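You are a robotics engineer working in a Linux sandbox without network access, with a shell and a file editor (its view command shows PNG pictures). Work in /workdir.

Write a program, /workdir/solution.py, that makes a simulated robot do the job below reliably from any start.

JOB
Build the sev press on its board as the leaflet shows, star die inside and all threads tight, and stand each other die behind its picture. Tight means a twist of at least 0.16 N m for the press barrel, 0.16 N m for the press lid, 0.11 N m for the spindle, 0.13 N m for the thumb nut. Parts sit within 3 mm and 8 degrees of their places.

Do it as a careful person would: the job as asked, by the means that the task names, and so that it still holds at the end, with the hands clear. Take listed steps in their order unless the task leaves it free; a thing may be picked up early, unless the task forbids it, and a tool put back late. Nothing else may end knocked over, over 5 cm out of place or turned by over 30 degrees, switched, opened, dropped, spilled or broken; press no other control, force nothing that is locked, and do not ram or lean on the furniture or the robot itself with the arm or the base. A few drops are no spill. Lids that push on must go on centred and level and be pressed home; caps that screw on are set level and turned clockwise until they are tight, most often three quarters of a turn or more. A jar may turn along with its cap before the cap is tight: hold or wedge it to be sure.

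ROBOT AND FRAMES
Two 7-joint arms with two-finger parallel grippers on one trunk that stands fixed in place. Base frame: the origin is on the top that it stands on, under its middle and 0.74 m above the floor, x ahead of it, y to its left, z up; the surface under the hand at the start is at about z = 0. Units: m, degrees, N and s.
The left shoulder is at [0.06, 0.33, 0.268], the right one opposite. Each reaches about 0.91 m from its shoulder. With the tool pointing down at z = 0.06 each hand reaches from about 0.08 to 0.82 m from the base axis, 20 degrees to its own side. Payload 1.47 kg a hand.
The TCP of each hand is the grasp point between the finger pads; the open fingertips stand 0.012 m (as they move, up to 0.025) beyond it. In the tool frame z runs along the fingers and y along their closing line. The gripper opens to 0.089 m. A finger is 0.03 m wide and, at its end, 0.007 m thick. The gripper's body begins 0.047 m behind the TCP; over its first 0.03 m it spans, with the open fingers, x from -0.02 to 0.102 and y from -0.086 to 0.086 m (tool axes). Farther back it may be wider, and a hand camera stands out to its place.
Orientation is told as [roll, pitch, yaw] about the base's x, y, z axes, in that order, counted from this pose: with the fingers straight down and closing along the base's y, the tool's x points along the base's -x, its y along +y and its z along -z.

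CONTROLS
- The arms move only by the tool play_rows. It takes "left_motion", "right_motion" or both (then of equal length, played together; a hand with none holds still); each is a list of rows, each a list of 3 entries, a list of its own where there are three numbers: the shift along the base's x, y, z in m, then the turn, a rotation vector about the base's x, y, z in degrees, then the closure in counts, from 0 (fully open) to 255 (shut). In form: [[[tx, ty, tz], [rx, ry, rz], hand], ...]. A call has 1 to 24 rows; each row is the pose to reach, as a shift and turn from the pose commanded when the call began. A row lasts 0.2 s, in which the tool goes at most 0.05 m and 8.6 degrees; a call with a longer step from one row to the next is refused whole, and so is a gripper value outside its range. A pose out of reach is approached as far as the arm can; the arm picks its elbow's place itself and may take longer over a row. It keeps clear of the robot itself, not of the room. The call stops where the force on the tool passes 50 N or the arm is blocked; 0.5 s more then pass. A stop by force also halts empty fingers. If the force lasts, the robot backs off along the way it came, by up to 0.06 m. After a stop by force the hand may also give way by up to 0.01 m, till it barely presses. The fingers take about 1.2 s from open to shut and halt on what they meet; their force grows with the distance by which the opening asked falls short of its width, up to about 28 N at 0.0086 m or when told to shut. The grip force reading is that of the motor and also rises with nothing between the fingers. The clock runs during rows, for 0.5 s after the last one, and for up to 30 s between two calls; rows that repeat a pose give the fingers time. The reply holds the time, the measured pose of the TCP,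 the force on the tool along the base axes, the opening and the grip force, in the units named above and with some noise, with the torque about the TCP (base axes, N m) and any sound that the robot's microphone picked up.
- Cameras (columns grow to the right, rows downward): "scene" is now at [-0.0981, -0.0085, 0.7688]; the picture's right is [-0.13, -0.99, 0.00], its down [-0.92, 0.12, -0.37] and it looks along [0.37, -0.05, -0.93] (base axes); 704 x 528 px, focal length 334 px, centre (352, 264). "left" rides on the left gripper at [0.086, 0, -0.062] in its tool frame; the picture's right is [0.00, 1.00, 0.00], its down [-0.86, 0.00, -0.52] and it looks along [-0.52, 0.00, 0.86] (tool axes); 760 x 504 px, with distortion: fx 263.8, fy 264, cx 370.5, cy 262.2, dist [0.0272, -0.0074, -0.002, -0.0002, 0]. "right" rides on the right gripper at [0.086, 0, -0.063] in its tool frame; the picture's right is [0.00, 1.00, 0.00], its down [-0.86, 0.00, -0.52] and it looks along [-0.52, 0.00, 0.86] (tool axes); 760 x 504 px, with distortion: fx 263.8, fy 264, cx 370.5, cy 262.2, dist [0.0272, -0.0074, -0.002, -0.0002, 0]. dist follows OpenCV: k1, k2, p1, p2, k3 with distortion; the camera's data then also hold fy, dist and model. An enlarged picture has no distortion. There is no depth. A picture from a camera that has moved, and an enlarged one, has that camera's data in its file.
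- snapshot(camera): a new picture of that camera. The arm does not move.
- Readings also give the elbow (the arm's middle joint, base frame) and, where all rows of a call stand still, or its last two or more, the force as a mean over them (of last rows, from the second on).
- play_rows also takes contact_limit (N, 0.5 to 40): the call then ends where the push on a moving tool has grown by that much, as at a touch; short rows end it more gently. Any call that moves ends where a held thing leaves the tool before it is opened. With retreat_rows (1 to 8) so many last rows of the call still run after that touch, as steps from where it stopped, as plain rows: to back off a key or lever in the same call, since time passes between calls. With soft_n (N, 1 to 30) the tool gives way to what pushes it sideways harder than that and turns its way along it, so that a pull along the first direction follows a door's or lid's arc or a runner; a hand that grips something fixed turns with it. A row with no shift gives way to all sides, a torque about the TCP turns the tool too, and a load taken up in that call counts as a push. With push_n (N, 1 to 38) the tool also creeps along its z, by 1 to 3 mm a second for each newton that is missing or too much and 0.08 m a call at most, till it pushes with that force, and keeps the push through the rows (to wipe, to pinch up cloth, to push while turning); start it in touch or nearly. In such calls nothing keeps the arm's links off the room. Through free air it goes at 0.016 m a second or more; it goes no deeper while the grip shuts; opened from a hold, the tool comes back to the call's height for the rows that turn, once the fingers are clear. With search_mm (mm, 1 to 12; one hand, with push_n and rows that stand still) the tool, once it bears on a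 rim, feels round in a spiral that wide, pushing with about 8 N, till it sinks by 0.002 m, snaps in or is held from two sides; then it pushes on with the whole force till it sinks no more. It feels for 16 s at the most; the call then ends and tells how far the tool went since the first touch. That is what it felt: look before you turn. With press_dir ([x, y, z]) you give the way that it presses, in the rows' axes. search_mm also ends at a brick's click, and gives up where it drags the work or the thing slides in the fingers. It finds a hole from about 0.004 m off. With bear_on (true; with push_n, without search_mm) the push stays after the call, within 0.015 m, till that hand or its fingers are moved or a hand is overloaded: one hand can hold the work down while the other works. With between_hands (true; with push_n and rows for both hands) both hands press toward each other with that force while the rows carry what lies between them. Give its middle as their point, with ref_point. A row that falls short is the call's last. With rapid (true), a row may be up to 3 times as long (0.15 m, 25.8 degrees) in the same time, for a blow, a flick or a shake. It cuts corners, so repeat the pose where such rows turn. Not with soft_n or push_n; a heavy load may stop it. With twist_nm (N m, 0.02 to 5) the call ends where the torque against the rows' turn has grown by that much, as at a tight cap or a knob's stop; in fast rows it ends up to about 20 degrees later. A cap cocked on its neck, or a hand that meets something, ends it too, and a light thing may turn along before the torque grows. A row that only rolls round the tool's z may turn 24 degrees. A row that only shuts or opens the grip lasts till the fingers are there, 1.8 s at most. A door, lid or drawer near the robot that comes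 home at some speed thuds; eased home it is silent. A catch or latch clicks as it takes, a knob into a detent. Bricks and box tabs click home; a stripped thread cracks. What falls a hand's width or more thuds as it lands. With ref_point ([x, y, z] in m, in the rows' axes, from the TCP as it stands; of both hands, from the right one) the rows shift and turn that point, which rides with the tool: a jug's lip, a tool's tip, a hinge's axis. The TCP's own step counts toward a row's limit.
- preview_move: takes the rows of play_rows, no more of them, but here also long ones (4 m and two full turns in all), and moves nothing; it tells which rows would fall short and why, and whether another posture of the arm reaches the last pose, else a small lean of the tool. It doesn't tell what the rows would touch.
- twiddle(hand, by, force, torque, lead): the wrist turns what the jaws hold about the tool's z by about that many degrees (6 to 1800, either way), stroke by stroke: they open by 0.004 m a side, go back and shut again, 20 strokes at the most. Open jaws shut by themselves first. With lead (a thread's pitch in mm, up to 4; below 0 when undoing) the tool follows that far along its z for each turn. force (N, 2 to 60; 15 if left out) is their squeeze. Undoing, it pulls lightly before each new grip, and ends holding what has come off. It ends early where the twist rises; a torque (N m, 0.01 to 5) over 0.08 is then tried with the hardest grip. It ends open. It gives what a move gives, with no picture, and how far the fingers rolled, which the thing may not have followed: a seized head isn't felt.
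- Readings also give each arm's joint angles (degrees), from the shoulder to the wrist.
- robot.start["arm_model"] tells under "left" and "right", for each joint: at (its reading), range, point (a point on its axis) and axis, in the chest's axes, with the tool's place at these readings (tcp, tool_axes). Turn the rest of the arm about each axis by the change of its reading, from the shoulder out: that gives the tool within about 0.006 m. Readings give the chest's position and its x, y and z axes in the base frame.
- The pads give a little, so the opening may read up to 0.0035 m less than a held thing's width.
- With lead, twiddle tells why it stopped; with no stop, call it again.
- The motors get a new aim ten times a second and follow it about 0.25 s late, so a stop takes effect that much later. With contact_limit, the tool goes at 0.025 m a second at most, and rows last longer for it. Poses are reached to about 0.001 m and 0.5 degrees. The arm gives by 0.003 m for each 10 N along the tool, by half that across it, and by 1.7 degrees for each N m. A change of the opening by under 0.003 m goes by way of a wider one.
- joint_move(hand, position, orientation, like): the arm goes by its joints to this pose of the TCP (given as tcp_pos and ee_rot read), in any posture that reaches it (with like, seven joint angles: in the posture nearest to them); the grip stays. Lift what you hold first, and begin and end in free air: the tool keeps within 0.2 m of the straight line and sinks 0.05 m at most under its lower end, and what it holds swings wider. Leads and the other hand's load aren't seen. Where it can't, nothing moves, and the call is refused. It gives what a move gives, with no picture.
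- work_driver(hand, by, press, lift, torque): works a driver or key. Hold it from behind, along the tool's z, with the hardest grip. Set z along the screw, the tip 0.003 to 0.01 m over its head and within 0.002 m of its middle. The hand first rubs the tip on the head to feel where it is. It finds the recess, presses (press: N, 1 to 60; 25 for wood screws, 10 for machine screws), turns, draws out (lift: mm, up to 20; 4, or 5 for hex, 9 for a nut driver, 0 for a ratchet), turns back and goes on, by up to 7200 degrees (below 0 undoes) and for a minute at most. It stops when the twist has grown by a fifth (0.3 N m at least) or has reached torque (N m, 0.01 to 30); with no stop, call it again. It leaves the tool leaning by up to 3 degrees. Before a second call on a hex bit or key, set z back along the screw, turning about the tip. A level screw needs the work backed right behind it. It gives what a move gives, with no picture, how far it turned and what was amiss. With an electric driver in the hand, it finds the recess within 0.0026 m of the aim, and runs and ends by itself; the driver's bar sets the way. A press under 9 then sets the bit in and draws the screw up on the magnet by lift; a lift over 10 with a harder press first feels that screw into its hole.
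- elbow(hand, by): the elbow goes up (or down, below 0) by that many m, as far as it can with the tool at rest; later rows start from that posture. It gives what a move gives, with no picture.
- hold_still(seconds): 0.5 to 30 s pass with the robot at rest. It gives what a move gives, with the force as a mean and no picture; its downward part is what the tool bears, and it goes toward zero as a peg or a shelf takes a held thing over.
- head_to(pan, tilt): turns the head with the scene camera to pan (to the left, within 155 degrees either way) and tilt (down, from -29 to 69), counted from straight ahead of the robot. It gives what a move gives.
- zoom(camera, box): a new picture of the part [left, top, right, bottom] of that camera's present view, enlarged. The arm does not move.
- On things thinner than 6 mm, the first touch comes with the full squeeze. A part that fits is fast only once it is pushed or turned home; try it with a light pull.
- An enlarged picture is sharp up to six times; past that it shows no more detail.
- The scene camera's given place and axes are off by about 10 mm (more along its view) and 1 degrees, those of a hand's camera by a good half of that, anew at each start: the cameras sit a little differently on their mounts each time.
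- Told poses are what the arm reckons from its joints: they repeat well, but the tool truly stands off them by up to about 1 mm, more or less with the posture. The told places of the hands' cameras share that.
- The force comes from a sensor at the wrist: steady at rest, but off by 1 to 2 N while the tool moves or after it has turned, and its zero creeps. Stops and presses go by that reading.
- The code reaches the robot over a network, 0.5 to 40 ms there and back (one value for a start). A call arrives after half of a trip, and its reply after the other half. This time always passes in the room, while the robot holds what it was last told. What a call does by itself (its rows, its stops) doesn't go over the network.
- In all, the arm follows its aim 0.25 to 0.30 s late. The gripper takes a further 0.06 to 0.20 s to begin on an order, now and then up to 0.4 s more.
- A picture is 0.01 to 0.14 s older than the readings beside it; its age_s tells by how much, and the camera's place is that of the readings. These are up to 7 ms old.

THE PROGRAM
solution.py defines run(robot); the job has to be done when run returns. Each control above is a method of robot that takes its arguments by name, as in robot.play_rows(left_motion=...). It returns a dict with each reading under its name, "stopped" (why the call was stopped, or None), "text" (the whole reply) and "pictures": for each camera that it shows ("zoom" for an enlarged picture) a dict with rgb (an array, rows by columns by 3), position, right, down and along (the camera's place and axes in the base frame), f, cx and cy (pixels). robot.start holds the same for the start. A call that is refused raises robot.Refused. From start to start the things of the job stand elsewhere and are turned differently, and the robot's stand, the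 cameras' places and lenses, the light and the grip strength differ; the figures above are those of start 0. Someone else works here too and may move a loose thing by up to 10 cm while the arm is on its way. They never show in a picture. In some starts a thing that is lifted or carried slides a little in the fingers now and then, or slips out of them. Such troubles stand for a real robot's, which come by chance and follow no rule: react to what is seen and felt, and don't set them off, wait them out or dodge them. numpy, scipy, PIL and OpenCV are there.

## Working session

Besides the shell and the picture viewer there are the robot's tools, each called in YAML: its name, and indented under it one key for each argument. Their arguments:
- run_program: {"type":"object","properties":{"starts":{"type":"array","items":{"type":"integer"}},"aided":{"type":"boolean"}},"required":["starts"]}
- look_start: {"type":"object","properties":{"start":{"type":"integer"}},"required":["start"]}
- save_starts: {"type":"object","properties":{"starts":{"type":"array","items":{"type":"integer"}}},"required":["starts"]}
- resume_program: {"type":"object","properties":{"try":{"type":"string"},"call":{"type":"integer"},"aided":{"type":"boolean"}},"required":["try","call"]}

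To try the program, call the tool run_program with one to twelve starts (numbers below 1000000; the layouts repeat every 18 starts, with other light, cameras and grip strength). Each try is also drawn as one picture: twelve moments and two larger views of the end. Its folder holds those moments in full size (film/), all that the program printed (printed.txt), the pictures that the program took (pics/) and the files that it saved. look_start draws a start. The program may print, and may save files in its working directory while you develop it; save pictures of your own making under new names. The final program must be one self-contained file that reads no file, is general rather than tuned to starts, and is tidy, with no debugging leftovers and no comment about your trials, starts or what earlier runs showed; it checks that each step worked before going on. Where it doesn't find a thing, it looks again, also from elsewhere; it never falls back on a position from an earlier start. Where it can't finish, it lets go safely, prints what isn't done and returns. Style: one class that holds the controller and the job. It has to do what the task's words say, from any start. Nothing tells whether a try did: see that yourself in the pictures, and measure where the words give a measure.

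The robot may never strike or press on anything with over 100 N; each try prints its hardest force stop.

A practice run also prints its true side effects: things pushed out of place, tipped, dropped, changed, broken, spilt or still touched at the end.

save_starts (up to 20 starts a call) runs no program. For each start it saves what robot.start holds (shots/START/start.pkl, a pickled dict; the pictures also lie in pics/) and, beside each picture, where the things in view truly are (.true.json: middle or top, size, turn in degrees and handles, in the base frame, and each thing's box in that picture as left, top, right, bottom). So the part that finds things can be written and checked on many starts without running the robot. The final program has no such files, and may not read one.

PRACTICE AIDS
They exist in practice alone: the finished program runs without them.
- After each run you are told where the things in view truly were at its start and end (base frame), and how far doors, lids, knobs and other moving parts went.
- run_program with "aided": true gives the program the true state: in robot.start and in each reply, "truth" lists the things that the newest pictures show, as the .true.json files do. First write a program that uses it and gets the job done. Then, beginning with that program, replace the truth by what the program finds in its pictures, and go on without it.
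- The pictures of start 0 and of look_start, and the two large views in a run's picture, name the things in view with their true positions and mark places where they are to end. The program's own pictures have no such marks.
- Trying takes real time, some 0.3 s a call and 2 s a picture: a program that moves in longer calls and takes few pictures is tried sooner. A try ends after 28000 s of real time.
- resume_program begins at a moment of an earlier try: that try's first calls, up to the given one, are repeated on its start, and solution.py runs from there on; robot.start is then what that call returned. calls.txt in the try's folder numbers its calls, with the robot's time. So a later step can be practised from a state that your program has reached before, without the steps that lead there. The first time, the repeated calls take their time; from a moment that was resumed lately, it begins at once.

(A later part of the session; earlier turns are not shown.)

```bash
cd /workdir && ls && wc -l src/*.py && cat src/e_controller.py
```

```text
dev
pics
runs
shots
solution.py
src
start0
   75 src/a_geometry.py
  210 src/b_models.py
  239 src/c_vision.py
   62 src/d_arm.py
  419 src/e_controller.py
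  330 src/f_job.py
 1335 total
# ---------------------------------------------------------------- the job

HANDS = ("left", "right")
SIDE = {"left": 1, "right": -1}
COLUMNS = [tube(radius, z, x=60, y=y) for y in (330, -330) for radius, z in ((45, (0, 335)), (66, (0, 25)))]
MAST = [tube(58, (0, 47)), box((-133, 72), (-25, 25), (85, 107)), *placed(shift(x=0.022) @ turn("y", -15), [tube(22, (100, 800))])]
LOOSE = ("cross handle", "press barrel", "die ring", "press lid", "piston", "thumb nut")
FIXTURES = ("board", "leaflet", "die holder", "parts holder")
PRESS = ("die ring", "star die", "press barrel", "piston", "press lid", "spindle", "cross handle", "thumb nut")
SPINDLE_LEAD = 36
SHUT = 255
HIGH = 0.35
FOUND = 0.55
RESTING = slack_of((4, 4, 0.6), (0.03, 0.03, 4))

# How a part is held: the fingertips' height over its origin, its width there, the opening to come
# with and the opening to let go with (mm), and the step between the tool's possible yaws on it.
Grip = collections.namedtuple("Grip", "tips width coming leaving step")
GRIPS = {
    "die ring": Grip(8.8, 59, 74, 68, 60), "star die": Grip(-2.8, 50.8, 64, 60, 30),
    "press barrel": Grip(62, 52, 68, 64, 30), "piston": Grip(62, 14, 40, 17.5, 30),
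    "press lid": Grip(3, 60, 74, 70, 30), "spindle": Grip(67, 22, 44, 34, 30),
    "cross handle": Grip(4.5, 22, 44, 32, 180), "thumb nut": Grip(6.5, 25, 40, 35, 30),
    **dict.fromkeys(SPARE_DIES, Grip(0, 3, 20, 14, 180))}

# Where a part goes: its mate, its seat's height on that, how far over the seat it begins to enter
# and how far over it the hand sets it (mm), and the step between its possible yaws there.
Seat = collections.namedtuple("Seat", "mate height entry rest step")
SEATS = {
    "die ring": Seat("board", 16, 8, 0, 60), "star die": Seat("die ring", 4.5, 18.5, 18, 30),
    "press barrel": Seat("die ring", 6, 14, 6.2, 30), "piston": Seat("press barrel", 0, 95, 18, 30),
    "press lid": Seat("press barrel", 83, 12, 6, 30), "spindle": Seat("press lid", -8, 36, 16.3, 90),
    "cross handle": Seat("spindle", 78, 18, 0, 90), "thumb nut": Seat("spindle", 90, 10, 6.3, 30),
    **dict.fromkeys(SPARE_DIES, Seat("board", 35.3, 14.5, 0, 180))}

# A thread's pitch (mm), the twist that counts as tight and the twist to aim for (N m).
Thread = collections.namedtuple("Thread", "pitch tight goal")
THREADS = {"press barrel": Thread(2, 0.16, 0.23), "press lid": Thread(2, 0.16, 0.22),
           "spindle": Thread(4, 0.11, 0.17), "thumb nut": Thread(1, 0.13, 0.18)}


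def from_shoulder(hand, point):
    return (point - [0.06, SIDE[hand] * 0.33, 0]) * [1, 1, 0]


def easy_yaw(hand, point):
    """The tool's yaw at which the last joint is in the middle of its range."""
    x, y, _ = from_shoulder(hand, point)
    return np.degrees(np.arctan2(y, x)) + 180


def clear_of_shoulder(hand, point):
    """The point, moved outward if it is too close to the shoulder for the hand to pass its height."""
    out = from_shoulder(hand, point)
    return point + out * max(0, 0.21 / np.linalg.norm(out) - 1)


class SevPress:
    """The controller of the two arms and the job that it does."""

    def __init__(self, robot):
        self.robot = robot
        self.readings = dict(robot.start)
        self.bias = {hand: np.zeros(3) for hand in HANDS}
        self.arms = {hand: self.arm_model(hand) for hand in HANDS}
        self.aim = {hand: self.tool(hand) for hand in HANDS}
        self.closure = dict.fromkeys(HANDS, 0)
        self.lens = {name: dict(f=p["f"], centre=np.array([p["cx"], p["cy"]]), size=np.array(p["rgb"].shape[1::-1]))
                     for name, p in robot.start["pictures"].items()}
        self.mount = {hand: inverse(self.tool(hand)) @ told_camera(robot.start["pictures"][hand]) for hand in HANDS}
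        self.head = told_camera(robot.start["pictures"]["scene"])
        self.correction = {name: np.eye(4) for name in self.lens}
        self.body = COLUMNS + placed(turn("z", robot.start["head pan, tilt"][0]), MAST)
        self.things = {}
        self.held = {}
        self.calibrated = False
        self.carrier = {}
        self.slots = {}
        self.built = []

    # ---- readings

    def call(self, control, **arguments):
        reply = getattr(self.robot, control)(**arguments)
        self.readings.update(reply)
        return reply

    def arm_model(self, hand):
        told = self.readings["arm_model"][hand]
        arm = {key: np.array(told[key], float) for key in ("point", "axis", "at", "range")}
        arm["axis"] /= np.linalg.norm(arm["axis"], axis=1)[:, None]
        arm["tool"] = pose(told["tcp"], Rotation.from_matrix(np.array(told["tool_axes"]).T).as_matrix())
        arm["chest"] = pose(self.readings["chest position"])
        return arm

    def tool(self, hand):
        """The tool's pose, less the small offset between its reading and the told places of its camera."""
        place = self.readings[hand + "_tcp_pos"] + self.bias[hand]
        return pose(place) @ turn("xyz", self.readings[hand + "_ee_rot"]) @ turn("y", 180)

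    def angles(self, hand):
        return np.array(self.readings[hand + "_joint angles"])

    def opening(self, hand):
        return self.readings[hand + "_grip_width"]

    def grips(self, hand, name):
        """Whether the fingers stand as they do on this part, or have been opened."""
        width = GRIPS[name].width * MM
        return self.closure[hand] < SHUT or abs(self.opening(hand) - width) < min(0.005, 0.6 * width)

    def place(self, name, at):
        """Notes a thing's new pose; what it carries goes with it."""
        for rider in [rider for rider, carrier in self.carrier.items() if carrier == name]:
            self.place(rider, at @ inverse(self.things[name]) @ self.things[rider])
        self.things[name] = at

    def solids(self, without=()):
        """The robot's own columns and all things that stand somewhere."""
        return self.body + [solid for name, at in self.things.items() if name not in without
                       for solid in placed(at, MODELS[name]["solids"])]

    # ---- moving

    def play(self, hand, poses, **options):
        """Plays these poses as rows, and gives the reason if it was stopped on the way."""
        for first in range(0, len(poses), 24):
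            part = poses[first:first + 24]
            reply = self.call("play_rows", **{hand + "_motion": as_rows(self.aim[hand], part, self.closure[hand])}, **options)
            self.aim[hand] = self.tool(hand) if reply["stopped"] or "push_n" in options else part[-1]
            if hand in self.held and not self.grips(hand, self.held[hand][0]):
                raise LookupError(f"the {self.held[hand][0]} slipped out of the fingers")
            if reply["stopped"]:
                return reply["stopped"]
        return None

    def move(self, hand, *waypoints, length=0.035, rest=2, **options):
        poses = along(self.aim[hand], list(waypoints), length, 8.4)
        return self.play(hand, poses + poses[-1:] * rest, **options)

    def steer(self, hand, target, length=0.005, **options):
        """Moves on to a target, making up for how far the arm now lags behind its aim."""
        return self.move(hand, nudged(target, step_between(self.tool(hand), self.aim[hand])), length=length, rest=3, **options)

    def lift(self, hand, height, length=0.02):
        return self.move(hand, shift(z=height) @ self.aim[hand], length=length)

    def grip(self, hand, opening):
        self.closure[hand] = int(np.clip(round(SHUT * (1 - opening / 0.0893)), 0, SHUT))
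        self.play(hand, [self.aim[hand]] * 2)

    def hand_skin(self, hand, opening, bare=False):
        """Points on the hand and on what it holds, in the tool's frame."""
        points = [skin_of(solid, 0.014) for solid in hand_solids(opening) + [CAMERA_SOLID]]
        if hand in self.held and not bare:
            name, at = self.held[hand]
            points.append(carry(at, MODELS[name]["skin"]))
        return np.vstack(points)

    @staticmethod
    def clearance(skin, poses, solids):
        points = np.vstack([carry(p, skin) for p in poses])
        hubs = np.array([carry(p, skin.mean(0)) for p in poses])
        reach = np.linalg.norm(skin - skin.mean(0), axis=1).max() + 0.03
        return min(0.03, distance([s for s in solids if distance([s], hubs).min() < reach], points).min())

    def follow(self, hand, angles, waypoints):
        """The joint angles at the end of these waypoints, or None if the arm can't go through them."""
        arm, room = self.arms[hand], placed(self.things.get("leaflet", shift(z=-9)), MODELS["leaflet"]["solids"])
        needed = np.minimum([5, 3, 5, 2, 5, 5, 12], joint_room(arm, angles) - 1)
        for p in along(arm_chain(arm, angles)[0], waypoints, 0.04, 20):
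            angles = arm_solve(arm, p, angles)
            if angles is None or (joint_room(arm, angles) < needed).any() or angles[3] < 25:
                return None
            joints = arm_chain(arm, angles)[1]
            if distance(room, np.vstack([segment_points(joints[3], joints[4], 6), joints[6]])).min() < 0.06:
                return None
        return angles

    def in_reach(self, hand, waypoints):
        rows = as_rows(self.aim[hand], along(self.aim[hand], waypoints, 0.3, 90)[:24], self.closure[hand])
        return "every row is in reach" in self.call("preview_move", **{hand + "_motion": rows})["text"]

    def route(self, hand, opening, start, angles, target, then):
        """Waypoints (up, across, down) to the target, clear of all things, from which the arm can
        go on through the poses `then`; None if there are none."""
        skin, solids = self.hand_skin(hand, opening), self.solids()
        spin_step = step_between(start, target)[3:]
        angle = np.linalg.norm(spin_step)
        if np.linalg.norm(target[:2, 3] - start[:2, 3]) < 0.01 and angle < 0.1:
            return [target] if self.follow(hand, angles, [target, *then]) is not None else None
        spins = [spin_step] + ([spin_step * (1 - 2 * np.pi / angle)] if abs(spin_step[2]) > max(0.5, 0.8 * angle) else [])
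        for detour, spin_step in itertools.product((0, 0.12), spins):
            for extra in (0, 0.025, 0.05, 0.08, 0.12, 0.17, 0.23, 0.3):
                height = max(start[2, 3], target[2, 3]) + extra
                a, b = (np.r_[p[:2, 3], height] for p in (start, target))
                before, after = [], [target]
                if height > 0.2:
                    a, b = clear_of_shoulder(hand, a), clear_of_shoulder(hand, b)
                    before = [pose(np.r_[p[:2], max(0.2, start[2, 3])], start[:3, :3]) for p in (start[:, 3], a)]
                    after = [pose(np.r_[p[:2], max(0.2, target[2, 3])], target[:3, :3]) for p in (b, target[:, 3])] + after
                across = [nudged(pose(a + (b - a) * k + [detour * np.sin(np.pi * k), 0, 0], start[:3, :3]),
                                 np.r_[0, 0, 0, spin_step * k]) for k in np.linspace(0, 1, 5)]
                if self.clearance(skin, along(across[-1], after, 0.03, 15), solids) < 0.008:
                    return None
                if self.clearance(skin, along(across[0], across, 0.03, 15), solids) > 0.015:
                    if self.follow(hand, angles, before + across + after + list(then)) is not None:
                        return before + across + after
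                    break
        return None

    def parking(self, hand):
        """The pose and posture, high over the table and to the side, in which the arm waits."""
        at = pointing_down((0.34, SIDE[hand] * 0.46, HIGH), 180 + SIDE[hand] * 25)
        return at, arm_solve(self.arms[hand], at, [-25, -30, 0, 130, 0, 80, 0], 0)

    def overhand(self, hand, point, way):
        """A pose and posture with the wrist outside the tool, from which the arm gets at a point close to its shoulder."""
        arm = self.arms[hand]
        angles = np.array([0, -20, -50 * way, 120, 150 * way, -75, 0])
        at = arm_chain(arm, angles)[0]
        at = pointing_down(np.r_[at[:2, 3], HIGH], tool_yaw(at))
        angles = arm_solve(arm, at, angles)
        angles[0] += wrap(easy_yaw(hand, point) - easy_yaw(hand, at[:3, 3])) * arm["axis"][0, 2]
        return arm_chain(arm, angles)[0], angles

    def rise(self, hand):
        """Takes the hand up over everything, clear of its shoulder and not too far from it."""
        start = self.aim[hand]
        low = shift(z=max(0, 0.2 - start[2, 3])) @ start
        out = from_shoulder(hand, start[:3, 3])
        reach = np.linalg.norm(out)
        for farthest in (0.9, 0.6, 0.5, 0.4):
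            across = pose(out * (np.clip(reach, 0.25, farthest) / reach - 1))
            waypoints = [low, across @ low if reach < 0.25 else low, across @ shift(z=max(0, HIGH - start[2, 3])) @ start]
            if np.allclose(start, waypoints[-1], atol=0.01):
                return
            if self.in_reach(hand, waypoints):
                break
        self.move(hand, *waypoints, length=0.045, rest=0)

    def go_home(self, hand, home):
        at, angles = home
        if np.abs(self.angles(hand) - angles).max() > 8:
            if max(self.angles(hand)[5], angles[5]) < 0:
                self.park(hand)
            self.rise(hand)
            self.call("joint_move", hand=hand, position=at[:3, 3].tolist(), like=angles.tolist(),
                      orientation=Rotation.from_matrix((at @ turn("y", 180))[:3, :3]).as_euler("xyz", degrees=True).tolist())
            self.aim[hand] = self.tool(hand)

    def park(self, hand):
        self.go_home(hand, self.parking(hand))

    def travel(self, options, opening=None):
        """Goes to the first of these (hand, target, poses to go on through) that can be reached: from where
        the arm is, else by way of another posture. Gives its number, or None."""
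        for stage, (number, (hand, target, then)) in itertools.product(("here", "parked", 1, -1), list(enumerate(options))):
            if stage == "here":
                start, angles = self.aim[hand], self.angles(hand)
            elif stage == "parked":
                start, angles = self.parking(hand)
            elif np.linalg.norm(from_shoulder(hand, target[:3, 3])) < 0.27:
                start, angles = self.overhand(hand, (then or [target])[-1][:3, 3] * [1, 1, 0], stage)
            else:
                continue
            waypoints = self.route(hand, opening or self.opening(hand), start, angles, target, then)
            if waypoints is None:
                continue
            self.park(HANDS[1 - HANDS.index(hand)])
            try:
                self.go_home(hand, (start, angles))
            except self.robot.Refused:
                continue
            if opening and abs(opening - self.opening(hand)) > 0.003:
                self.grip(hand, opening)
            if self.in_reach(hand, waypoints + list(then)):
                stopped = self.move(hand, *waypoints, length=0.03 if hand in self.held else 0.045, rest=3)
                if stopped:
                    raise RuntimeError(f"the {hand} arm was stopped on its way: {stopped}")
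                return number
        return None

    # ---- seeing

    def look(self, camera, point=None, radius=None, part=(0, 0, 1, 1)):
        """An enlarged view of what lies within radius of a point, or of a part of the camera's picture."""
        lens = self.lens[camera]
        frame = np.array(part) * np.tile(lens["size"], 2)
        if point is not None:
            told = self.head if camera == "scene" else self.tool(camera) @ self.mount[camera]
            seen = carry(inverse(told @ self.correction[camera]), point)
            half = lens["size"] / 2 * np.clip(2 * lens["f"] * radius * np.linalg.norm(seen) / seen[2] ** 2 / lens["size"][1], 1 / 6, 1)
            middle = np.clip(pixels(lens, seen), half, lens["size"] - half)
            frame = np.r_[middle - half, middle + half]
        picture = self.call("zoom", camera=camera, box=[round(v) for v in frame])["pictures"]["zoom"]
        told = told_camera(picture)
        view = dict(name=camera, rgb=picture["rgb"], f=picture["f"], centre=np.array([picture["cx"], picture["cy"]]) - 0.5,
                    told=told, camera=told @ self.correction[camera], hands=[])
        if camera == "scene":
            self.head = told
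        else:
            view["tool"], view["read"] = told @ inverse(self.mount[camera]), self.tool(camera)
            if self.calibrated:
                self.bias[camera] += 0.3 * (view["tool"] - view["read"])[:3, 3]
        for hand in HANDS:
            tool = view["tool"] if hand == camera else self.tool(hand)
            view["hands"] += placed(tool, hand_solids(self.opening(hand)))
        return view

    def occluders(self, view, name):
        solids = self.solids(without=[name]) + view["hands"]
        for hand, (held, at) in self.held.items():
            if held != name:
                solids += placed(view.get("tool", self.tool(hand)) @ at, MODELS[held]["solids"])
        return solids

    def measure(self, view, name, guess, reach, swing=0, slack=RESTING, plane=np.eye(3)):
        """Fits a thing near a guessed pose. Gives the pose and the share of its edges that were seen."""
        shape, others = MODELS[name], self.occluders(view, name)
        at, share = guess, 0
        for searched in (False, True):
            edges = visible_edges(view, shape, at, others)
            if len(edges) < 20:
                return guess, 0
            if searched:
                at, share = fit_edges(view, edges, at, at, slack)
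            else:
                at = search_edges(view, edges, at, reach, swing, plane)
        return at, share

    def search(self, views, names, near=None):
        """Finds these things in the views, the clearest first; near limits it to (point, radius)."""
        found = []
        for name, view in itertools.product(names, views):
            shape = MODELS[name]
            centre, radius = near or ((0.3, 0, 0), 0.7)
            spots = square_grid(radius, np.clip(shape["radius"] / 8, 0.004, 0.01)) + np.r_[centre[:2], 0]
            spots = spots[(spots[:, 0] > -0.15) & (spots[:, 0] < 0.78)]
            match = detect(view, shape, [(np.eye(4), shape["period"])], spots, self.occluders(view, name),
                           1.5 if self.calibrated else 8)
            if match and match[0] > (0.4 if name == "leaflet" else 0.5):
                found.append((*match, name))
        for merit, at, name in sorted(found, key=lambda item: -item[0]):
            if name not in self.things and distance(self.solids(), carry(at, MODELS[name]["skin"] * 0.8) + 2 * MM * UP).min() > 0:
                self.things[name] = at

    def survey(self, names):
        """Looks over the table for these things: from the head and the parked hands, then from elsewhere."""
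        for name in names:
            self.things.pop(name, None)
        for hand in HANDS:
            self.park(hand)
        views = [self.look("scene", np.array([0.3, y, 0]), 0.32) for y in (0.25, -0.25)]
        views += [self.look("scene")] if "leaflet" in names else []
        views += [self.look(hand, np.array([0.25, SIDE[hand] * 0.4, 0]), 0.2) for hand in HANDS]
        for _ in range(2):
            self.search(views, [name for name in names if name not in self.things])
        for (x, y, yaw), hand in itertools.product(((0.25, 0.12, 180), (0.4, 0.25, 90), (0.2, 0.55, 270), (0.42, 0.45, 0)), HANDS):
            missing = [name for name in names if name not in self.things]
            if missing and self.travel([(hand, pointing_down((x, SIDE[hand] * y, 0.32), SIDE[hand] * yaw), [])]) is not None:
                self.search([self.look(hand, part=(0.12, 0, 0.88, 0.76))], missing)
        missing = [name for name in names if name not in self.things]
        if missing:
            raise RuntimeError("can't find the " + ", ".join(missing))

    def adjust(self, views, board_slack):
        """Corrects a camera's place on its mount, and the board's pose, by views of the board."""
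        camera, board, sightings, nearer = views[0]["name"], self.things["board"], [], 0
        for view in views:
            loose, toward = slack_of((20, 20, 20), (2, 2, 3)), view["camera"][:3, 3] - board[:3, 3]
            for nearer in sorted(np.linspace(-0.09, 0.09, 7), key=lambda step, last=nearer: abs(step - last)):
                at, _ = self.measure(view, "board", pose(toward * nearer) @ board, 0.035, 5, loose)
                at, share = self.measure(view, "board", at, 0.002, 0, loose)
                if share > 0.8:
                    break
            if share > 0.7:
                edges = moved(at, visible_edges(view, MODELS["board"], at, self.occluders(view, "board")))
                spread = np.linalg.inv(edge_equations(view, edges, at[:3, 3], 2)[0]) + slack_of([0.25] * 3, [0.04] * 3)
                sightings.append((view["told"], inverse(view["camera"]) @ at, np.linalg.inv(np.linalg.cholesky(spread))))
        if len(sightings) < min(len(views), 3):
            return False

        def misses(x):
            return np.concatenate([weight @ step_between(nudged(board, x[6:]), told @ nudged(np.eye(4), x[:6]) @ seen)
                                   for told, seen, weight in sightings]
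                                  + [x[:6] / ([0.01] * 3 + [0.02] * 3), x[6:] / np.sqrt(np.diag(board_slack))])

        result = least_squares(misses, np.zeros(12), x_scale=0.001)
        if np.abs(result.fun).max() > 6:
            return False
        self.correction[camera] = nudged(np.eye(4), result.x[:6])
        self.things["board"] = nudged(board, result.x[6:])
        return True

    def calibrate(self, hand):
        """Views the board from three sides to learn where the hand's camera truly sits."""
        for _ in range(3):
            board = self.things["board"]
            self.things["board"] = shift(*board[:2, 3]) @ turn("z", yaw_of(board))
            middle, views, used = np.r_[board[:2, 3], 0.024], [], []
            for wish in (-90, 0, 90):
                yaws = sorted(range(-150, 151, 30), key=lambda yaw: abs(yaw - wish))
                yaws = [yaw for yaw in yaws if all(abs(wrap(yaw - other)) >= 60 for other in used)]
                targets = [pointing_down(middle + 0.17 * UP, easy_yaw(hand, middle) + yaw) @ shift(x=0.04) for yaw in yaws]
                number = self.travel([(hand, target, []) for target in targets])
                if number is not None:
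                    views.append(self.look(hand, middle, 0.13))
                    used.append(yaws[number])
            if len(views) == 3 and self.adjust(views, slack_of((30, 30, 0.01), (0.01, 0.01, 5))):
                rows = np.vstack([np.c_[view["read"][:3, :3], np.eye(3, 2)] for view in views])
                gaps = np.concatenate([(view["told"] - view["read"])[:3, 3] for view in views])
                offsets = np.linalg.lstsq(rows, gaps, rcond=None)[0]
                axes = Rotation.from_matrix([(inverse(view["read"]) @ view["told"])[:3, :3] for view in views]).mean()
                self.mount[hand] = pose(offsets[:3], axes.as_matrix())
                self.bias[hand][:2] += offsets[3:]
                return
            self.survey(["board"])
        raise RuntimeError(f"can't calibrate the {hand} camera")
```

```bash
cd /workdir && cat src/f_job.py
```

```text
    def tell_patterns(self, view, spots, scale):
        """The name of the die whose pattern shows at each of these poses, or None if that is unclear."""
        scores = np.zeros((len(spots), len(SPARE_DIES)))
        field = edge_field(view, max(0.6, 0.15 * MM / pixel_size(view, np.mean(spots, 0)[:3, 3])))
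        for (i, at), (j, name) in itertools.product(enumerate(spots), enumerate(SPARE_DIES)):
            edges = moved(at, die_pattern(name, 0) * [scale, scale, 1, 1, 1, 1])
            edges = edges[in_sight(view, edges[:, :3], [], view["hands"]) & (edges[:, 2] > 0.02)]
            if len(edges):
                scores[i, j] = edge_score(view, edges, square_grid(0.0015, 0.0003) @ at[:3, :3].T, field).max()
        orders = sorted(itertools.permutations(range(len(spots))), key=lambda order: -scores[range(len(spots)), order].sum())
        best, second = (scores[range(len(spots)), order] for order in orders[:2])
        self.scores = scores
        return [SPARE_DIES[j] for j in orders[0]] if best.min() > 0.15 and best.sum() > second.sum() + 0.2 else None

    def views_of(self, name, yaws, height, back):
        """Takes a hand to one side of a thing after another, and gives the hand each time that it has measured it there."""
        yaws = list(yaws)
        for _ in range(4):
            at = self.things[name]
            choices = [(hand, pointing_down(np.r_[at[:2, 3], height], yaw_of(at) + yaw) @ shift(x=back), yaw)
                       for hand in HANDS for yaw in yaws]
            choices.sort(key=lambda choice: self.strain(*choice[:2]))
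            number = self.travel([(hand, target, []) for hand, target, _ in choices])
            if number is None:
                break
            hand, _, yaw = choices[number]
            if self.locate(hand, name, 0.012):
                yaws.remove(yaw)
                yield hand
            else:
                self.find_again(hand, name)

    def read_board(self):
        """Learns from the pictures on the board which slot is for which die."""
        for hand in self.views_of("board", range(0, 360, 90), 0.19, 0):
            spots = [self.things["board"] @ shift(x * MM, y * MM, 0.024) for x, y in PICTURES]
            names = self.tell_patterns(self.look(hand, np.mean(spots, 0)[:3, 3], 0.06), spots, 0.74)
            if names:
                self.slots = dict(zip(names, SLOTS))
                return
        raise RuntimeError("can't read the pictures on the board")

    def read_dies(self):
        """Learns which die stands where in the die holder."""
        for hand in self.views_of("die holder", (90, 270, 65, 115, 245, 295), 0.16, 0.1):
            spots = [self.things["die holder"] @ shift(y=y, z=0.0294) @ STANDING for y in (-0.09, -0.03, 0.03, 0.09)]
            view = self.look_at(hand, "die holder", self.things["die holder"], -0.02)
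            face = np.sign(carry(inverse(spots[0]), view["camera"][:3, 3])[2]) * 1.5 * MM
            names = self.tell_patterns(view, [at @ shift(z=face) for at in spots], 1)
            if names:
                self.things.update(zip(names, spots))
                self.carrier.update(dict.fromkeys(names, "die holder"))
                return
        raise RuntimeError("can't tell the dies apart")

    def prepare(self):
        self.survey(["board", "leaflet"])
        for hand in HANDS:
            self.calibrate(hand)
        self.park("right")
        self.adjust([self.look("scene", self.things["board"][:3, 3], 0.14)], slack_of([0.1] * 3, [0.02] * 3))
        self.calibrated = True
        self.locate("scene", "leaflet", 0.03)
        self.survey(FIXTURES[2:] + LOOSE)
        for name, at in (("star die", shift(y=-0.04, z=0.0255)), ("spindle", shift(y=0.04, z=0.012))):
            self.things[name], self.carrier[name] = self.things["parts holder"] @ at, "parts holder"
        self.read_board()
        self.read_dies()

    # ---- taking

    def look_at(self, camera, name, at, margin=0.012):
        return self.look(camera, carry(at, MODELS[name]["middle"]), MODELS[name]["radius"] + margin)

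    def locate(self, camera, name, reach):
        """Measures a thing that stands. Tells whether it was there."""
        guess = self.things[name]
        view = self.look_at(camera, name, guess, reach + 0.004)
        at, share = self.measure(view, name, guess, reach, 6 if MODELS[name]["period"] else 0)
        if share > FOUND:
            self.place(name, at)
        return share > FOUND

    def find_again(self, hand, name):
        """Looks for a thing that isn't where it was: first close by, then all over the table."""
        riders = {rider: self.things.pop(rider) for rider in self.riders(name)}
        last = self.things.pop(name)
        self.carrier.pop(name, None)
        self.search([self.look(hand, last[:3, 3], 0.13)], [name], (last[:3, 3], 0.13))
        if name not in self.things:
            self.survey([name])
        if MODELS[name]["period"] == 180 and abs(wrap(yaw_of(self.things[name]) - yaw_of(last))) > 90:
            self.things[name] = self.things[name] @ turn("z", 180)
        self.things.update({rider: self.things[name] @ inverse(last) @ at for rider, at in riders.items()})

    def riders(self, name):
        direct = [rider for rider, carrier in self.carrier.items() if carrier == name]
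        return direct + [further for rider in direct for further in self.riders(rider)]

    def grasps(self, name, lean):
        at, grip = self.things[name], GRIPS[name]
        tips = at[:3, 3] + (grip.tips + 6 * np.sin(np.radians(lean))) * MM * UP
        return [pointing_down(tips, yaw_of(at) + yaw) @ turn("y", lean) @ shift(z=-finger_tip(grip.width * MM))
                for yaw in range(0, 360, grip.step)]

    @staticmethod
    def strain(hand, tool, wish=0):
        """How far a pose is from the arm's easiest ones."""
        off = wrap(tool_yaw(tool) - easy_yaw(hand, tool[:3, 3]) - wish)
        return abs(off) / 90 + 8 * abs(np.linalg.norm(from_shoulder(hand, tool[:3, 3])) - 0.4)

    def ranked(self, name, choices, opening, wish=0):
        """The (hand, pose, cost) choices at which the hand has room, as (hand, pose), the best first."""
        costs, solids = [], self.solids(without=[name, "board", "die holder", "parts holder", *set(PRESS) & set(self.built)])
        for hand, tool, cost in choices:
            room = self.clearance(self.hand_skin(hand, opening * MM, bare=True), [tool, shift(z=0.03) @ tool], solids)
            if room > 0.003:
                costs.append((cost + self.strain(hand, tool, wish) + 150 * max(0, 0.018 - room), hand, tool))
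        return [choice[1:] for choice in sorted(costs, key=lambda choice: choice[0])]

    def headroom(self, name, tool):
        """How far the hand has to rise from a grasp to be over the part."""
        fingers = np.vstack([skin_of(solid) for solid in hand_solids(GRIPS[name].coming * MM)])
        return carry(self.things[name], MODELS[name]["skin"])[:, 2].max() - carry(tool, fingers)[:, 2].min()

    def hover(self, name):
        """Takes a hand over a part. Gives the hand and the part's pose in its fingers to be."""
        for leans in [(0,), (60, 66)] if name in SPARE_DIES else [(0,)]:
            choices = [(hand, tool, lean / 10) for hand in HANDS for lean in leans for tool in self.grasps(name, lean)]
            choices = self.ranked(name, choices, GRIPS[name].coming)
            number = self.travel([(hand, shift(z=max(self.headroom(name, tool) + 0.03, 0.14 - tool[2, 3])) @ tool, [tool])
                                  for hand, tool in choices], GRIPS[name].coming * MM)
            if number is not None:
                hand, tool = choices[number]
                return hand, inverse(tool) @ self.things[name]
        raise RuntimeError(f"can't reach the {name}")

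    def take(self, name):
        """Measures a part from above, grips it and lifts it. Gives the hand."""
        marker = self.carrier[name] if name in SPARE_DIES else name
        for _ in range(4):
            hand, within = self.hover(name)
            top = self.headroom(name, self.things[name] @ inverse(within))
            if self.locate(hand, marker, 0.012):
                self.move(hand, shift(z=top + 0.008) @ self.things[name] @ inverse(within), length=0.02, rest=3)
                if self.locate(hand, marker, 0.004):
                    break
                self.lift(hand, 0.06)
            self.find_again(hand, marker)
        else:
            raise RuntimeError(f"can't measure the {name}")
        self.steer(hand, shift(z=top + 0.003) @ self.things[name] @ inverse(within))
        if self.steer(hand, self.things[name] @ inverse(within), contact_limit=6):
            if (self.tool(hand) @ within - self.things[name])[2, 3] > 0.0015:
                raise LookupError(f"the fingers met something at the {name}")
        self.grip(hand, 0)
        if not self.grips(hand, name):
            raise LookupError(f"the fingers missed the {name}")
        if name in SPARE_DIES:
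            within[[0, 2], 3] = (inverse(self.tool(hand)) @ self.things[name])[[0, 2], 3]
        else:
            view = self.look_at(hand, name, self.things[name])
            at, share = self.measure(view, name, self.things[name], 0.002, 0, slack_of((2, 2, 0.2), (0.2, 0.2, 2)))
            within = inverse(view["tool"]) @ (at if share > FOUND else self.things[name])
        self.held[hand] = name, within
        self.origin = self.things.pop(name)
        self.carrier.pop(name, None)
        self.lift(hand, 0.045 if name == "spindle" else 0.03, length=0.01)
        self.check_hold(hand)
        return hand

    def check_hold(self, hand):
        """Measures the part in the fingers anew, for it may have slid."""
        name, within = self.held[hand]
        view = self.look_at(hand, name, self.tool(hand) @ within)
        if name in SPARE_DIES:
            return None
        axes, guess = view["tool"][:3, :3], view["tool"] @ within
        before = agreement(view, moved(guess, visible_edges(view, MODELS[name], guess, self.occluders(view, name))))
        at, share = self.measure(view, name, guess, 0.008, 3, slack_of((2, 0.5, 2), (0.4, 2, 0.5), axes), axes[:, [2, 0, 1]])
        if share > max(FOUND, before + 0.1):
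            self.held[hand] = name, inverse(view["tool"]) @ at
        return [before, share, np.round(step_between(within, inverse(view["tool"]) @ at) * [1000, 1000, 1000, 57, 57, 57], 1)]

    # ---- putting

    def seats(self, name):
        """The poses that a part may take on its mate, in the mate's frame, each with a cost."""
        seat, along_board = SEATS[name], yaw_of(self.things["board"]) - yaw_of(self.things[SEATS[name].mate])
        yaws = np.arange(0, 360, seat.step)
        if name in SPARE_DIES:
            x, y = self.slots[name]
            spins = {"ribbon die": (0,), "three hole die": (0,)}.get(name, (0, -60, 60))
            seats = [shift(x * MM, y * MM, seat.height * MM) @ turn("z", yaw) @ STANDING @ turn("z", spin)
                     for yaw in yaws for spin in spins]
            return [(at, 3 * np.linalg.norm(step_between(self.things["board"] @ at, self.origin)[3:])) for at in seats]
        if name == "spindle":
            yaws = yaws + along_board + SPINDLE_LEAD
        costs = [abs(wrap(yaw - along_board, 180)) / 10 if name == "cross handle" else 0 for yaw in yaws]
        place = shift(x=POCKET * MM if name == "die ring" else 0, z=seat.height * MM)
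        return [(place @ turn("z", yaw), cost) for yaw, cost in zip(yaws, costs)]

    def bring(self, hand):
        """Carries what the hand holds over its seat. Gives the seat in its mate's frame."""
        name, within = self.held[hand]
        mate, _, entry, _, _ = SEATS[name]
        for _ in range(3):
            choices = [(hand, self.things[mate] @ at @ inverse(within), cost) for at, cost in self.seats(name)]
            choices = self.ranked(name, choices, GRIPS[name].leaving, 60 * (name in THREADS))
            number = self.travel([(hand, shift(z=(entry + 25) * MM) @ tool, [tool]) for hand, tool in choices])
            if number is None:
                raise RuntimeError(f"can't reach the place of the {name}")
            seat = inverse(self.things[mate]) @ choices[number][1] @ within
            if self.locate(hand, "board", 0.008):
                return seat
            self.find_again(hand, "board")
        raise RuntimeError("can't measure the board")

    def over(self, hand, seat, height):
        """The tool's pose at which the held part is so many mm over its seat."""
        name, within = self.held[hand]
        return shift(z=height * MM) @ self.things[SEATS[name].mate] @ seat @ inverse(within)

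    def height(self, hand, seat):
        return (self.tool(hand) - self.over(hand, seat, 0))[2, 3] / MM

    def insert(self, hand, seat):
        """Lines the held part up with its seat and lowers it in; where it stays on the rim, feels for the way in."""
        name = self.held[hand][0]
        mate, _, entry, rest, _ = SEATS[name]
        dropped_in = name in ("star die", "piston")
        enough = rest + (4 if dropped_in else 6 if name in SPARE_DIES else 1.8)
        for _ in range(3):
            for height in (12, 3):
                self.check_hold(hand)
                if mate != "board" or height < 12:
                    self.locate(hand, "board" if name == "cross handle" else mate, 0.002)
                self.steer(hand, self.over(hand, seat, entry + height), contact_limit=8)
            self.steer(hand, self.over(hand, seat, rest - (0 if dropped_in else 2)), length=0.002, contact_limit=4)
            for feel in (True, False):
                if self.height(hand, seat) > enough and name != "piston":
                    self.check_hold(hand)
                if self.height(hand, seat) <= enough:
                    return
                if feel and not dropped_in:
                    self.play(hand, [self.aim[hand]] * 3, push_n=6, search_mm=2.5, press_dir=[0, 0, -1])
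            self.move(hand, self.over(hand, seat, entry + 15), length=0.005)
        raise RuntimeError(f"the {name} doesn't go in")

    def twist(self, hand):
        """The twist about the tool's axis that resists a clockwise turn."""
        return self.readings[hand + "_ft_torque"][2]

    def screw(self, hand, seat):
        """Runs the part that the hand has set on its thread down to its seat, and tightens it."""
        name, thread = self.held[hand][0], THREADS[self.held[hand][0]]
        left = SEATS[name].rest / thread.pitch * 360 + 300
        self.things[name] = self.things[SEATS[name].mate] @ seat
        del self.held[hand]
        while left > 10:
            reply = self.call("twiddle", hand=hand, by=min(left, 1800), force=20, torque=0.08, lead=thread.pitch)
            self.aim[hand] = self.tool(hand)
            left -= max(reply["fingers rolled"], 100)
            if reply["stopped"]:
                break
        self.grip(hand, GRIPS[name].leaving * MM)
        self.verify(hand, name)
        self.steer(hand, pose(self.grasps(name, 0)[0][:3, 3], self.aim[hand][:3, :3]), contact_limit=6)
        zero = self.twist(hand)
        self.grip(hand, 0)
        if thread.tight > 0.15:
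            self.move(hand, shift(z=-0.001) @ self.aim[hand])
        twists = []
        while len(twists) < 30 and max(twists, default=0) < thread.goal:
            self.play(hand, [self.aim[hand] @ turn("z", 1.5)] * 3)
            twists.append(self.twist(hand) - zero)
            if len(twists) > 8 and max(twists[-6:]) <= max(twists[:-6]) and max(twists) > thread.tight:
                break
        if max(twists) < thread.tight:
            raise RuntimeError(f"the {name} doesn't get tight")
        return np.round(twists, 2).tolist().__repr__()

    def verify(self, hand, name):
        """Checks that a part sits where it was meant to."""
        seat = self.things[name]
        view = self.look_at(hand, name, seat)
        outward = np.cross(UP, view["camera"][:3, 0])
        plane = np.c_[view["camera"][:3, 0] * [1, 1, 0], UP, outward]
        at, share = self.measure(view, name, seat, 0.003, 0, slack_of((0.7, 0.7, 3), (1, 1, 3)), plane)
        return [share, np.round(step_between(seat, at) * [1000, 1000, 1000, 57, 57, 57], 1)]

    def read_square(self, hand):
        """Measures how the square on the spindle is turned."""
        at = self.things["spindle"]
        view = self.look(hand, at[:3, 3] + 0.088 * UP, 0.014)
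        best = []
        for yaw in range(0, 90, 10):
            edges = visible_edges(view, SQUARE, at @ turn("z", yaw), view["hands"])
            fit, share = fit_edges(view, edges, search_edges(view, edges, at @ turn("z", yaw), 0.001, 5), at @ turn("z", yaw), RESTING)
            best.append((edge_score(view, moved(fit, edges), np.zeros((1, 3)), edge_field(view, 1.5))[0], yaw_of(fit), share))
        self.things["spindle"] = pose(at[:3, 3]) @ turn("z", max(best)[1])
        return repr(np.round(sorted(best)[::-1][:5], 2).tolist())

    def fit(self, name):
        hand = self.take(name)
        seat = self.bring(hand)
        self.insert(hand, seat)
        if name in THREADS:
            self.screw(hand, seat)
        else:
            self.things[name] = self.things[SEATS[name].mate] @ seat
            del self.held[hand]
        self.carrier[name] = SEATS[name].mate
        self.grip(hand, GRIPS[name].leaving * MM)
        self.lift(hand, 0.045, length=0.01)
        self.locate(hand, "board", 0.005)
        self.verify(hand, name)
        if name == "spindle":
            self.locate(hand, name, 0.002)
            self.read_square(hand)
        self.built.append(name)

    def build(self):
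        self.prepare()
        dies = sorted(SPARE_DIES, key=lambda die: min(np.linalg.norm(from_shoulder(hand, self.things[die][:3, 3])) for hand in HANDS))
        for name in dies + list(PRESS):
            self.fit(name)
        for hand in HANDS:
            self.park(hand)
```

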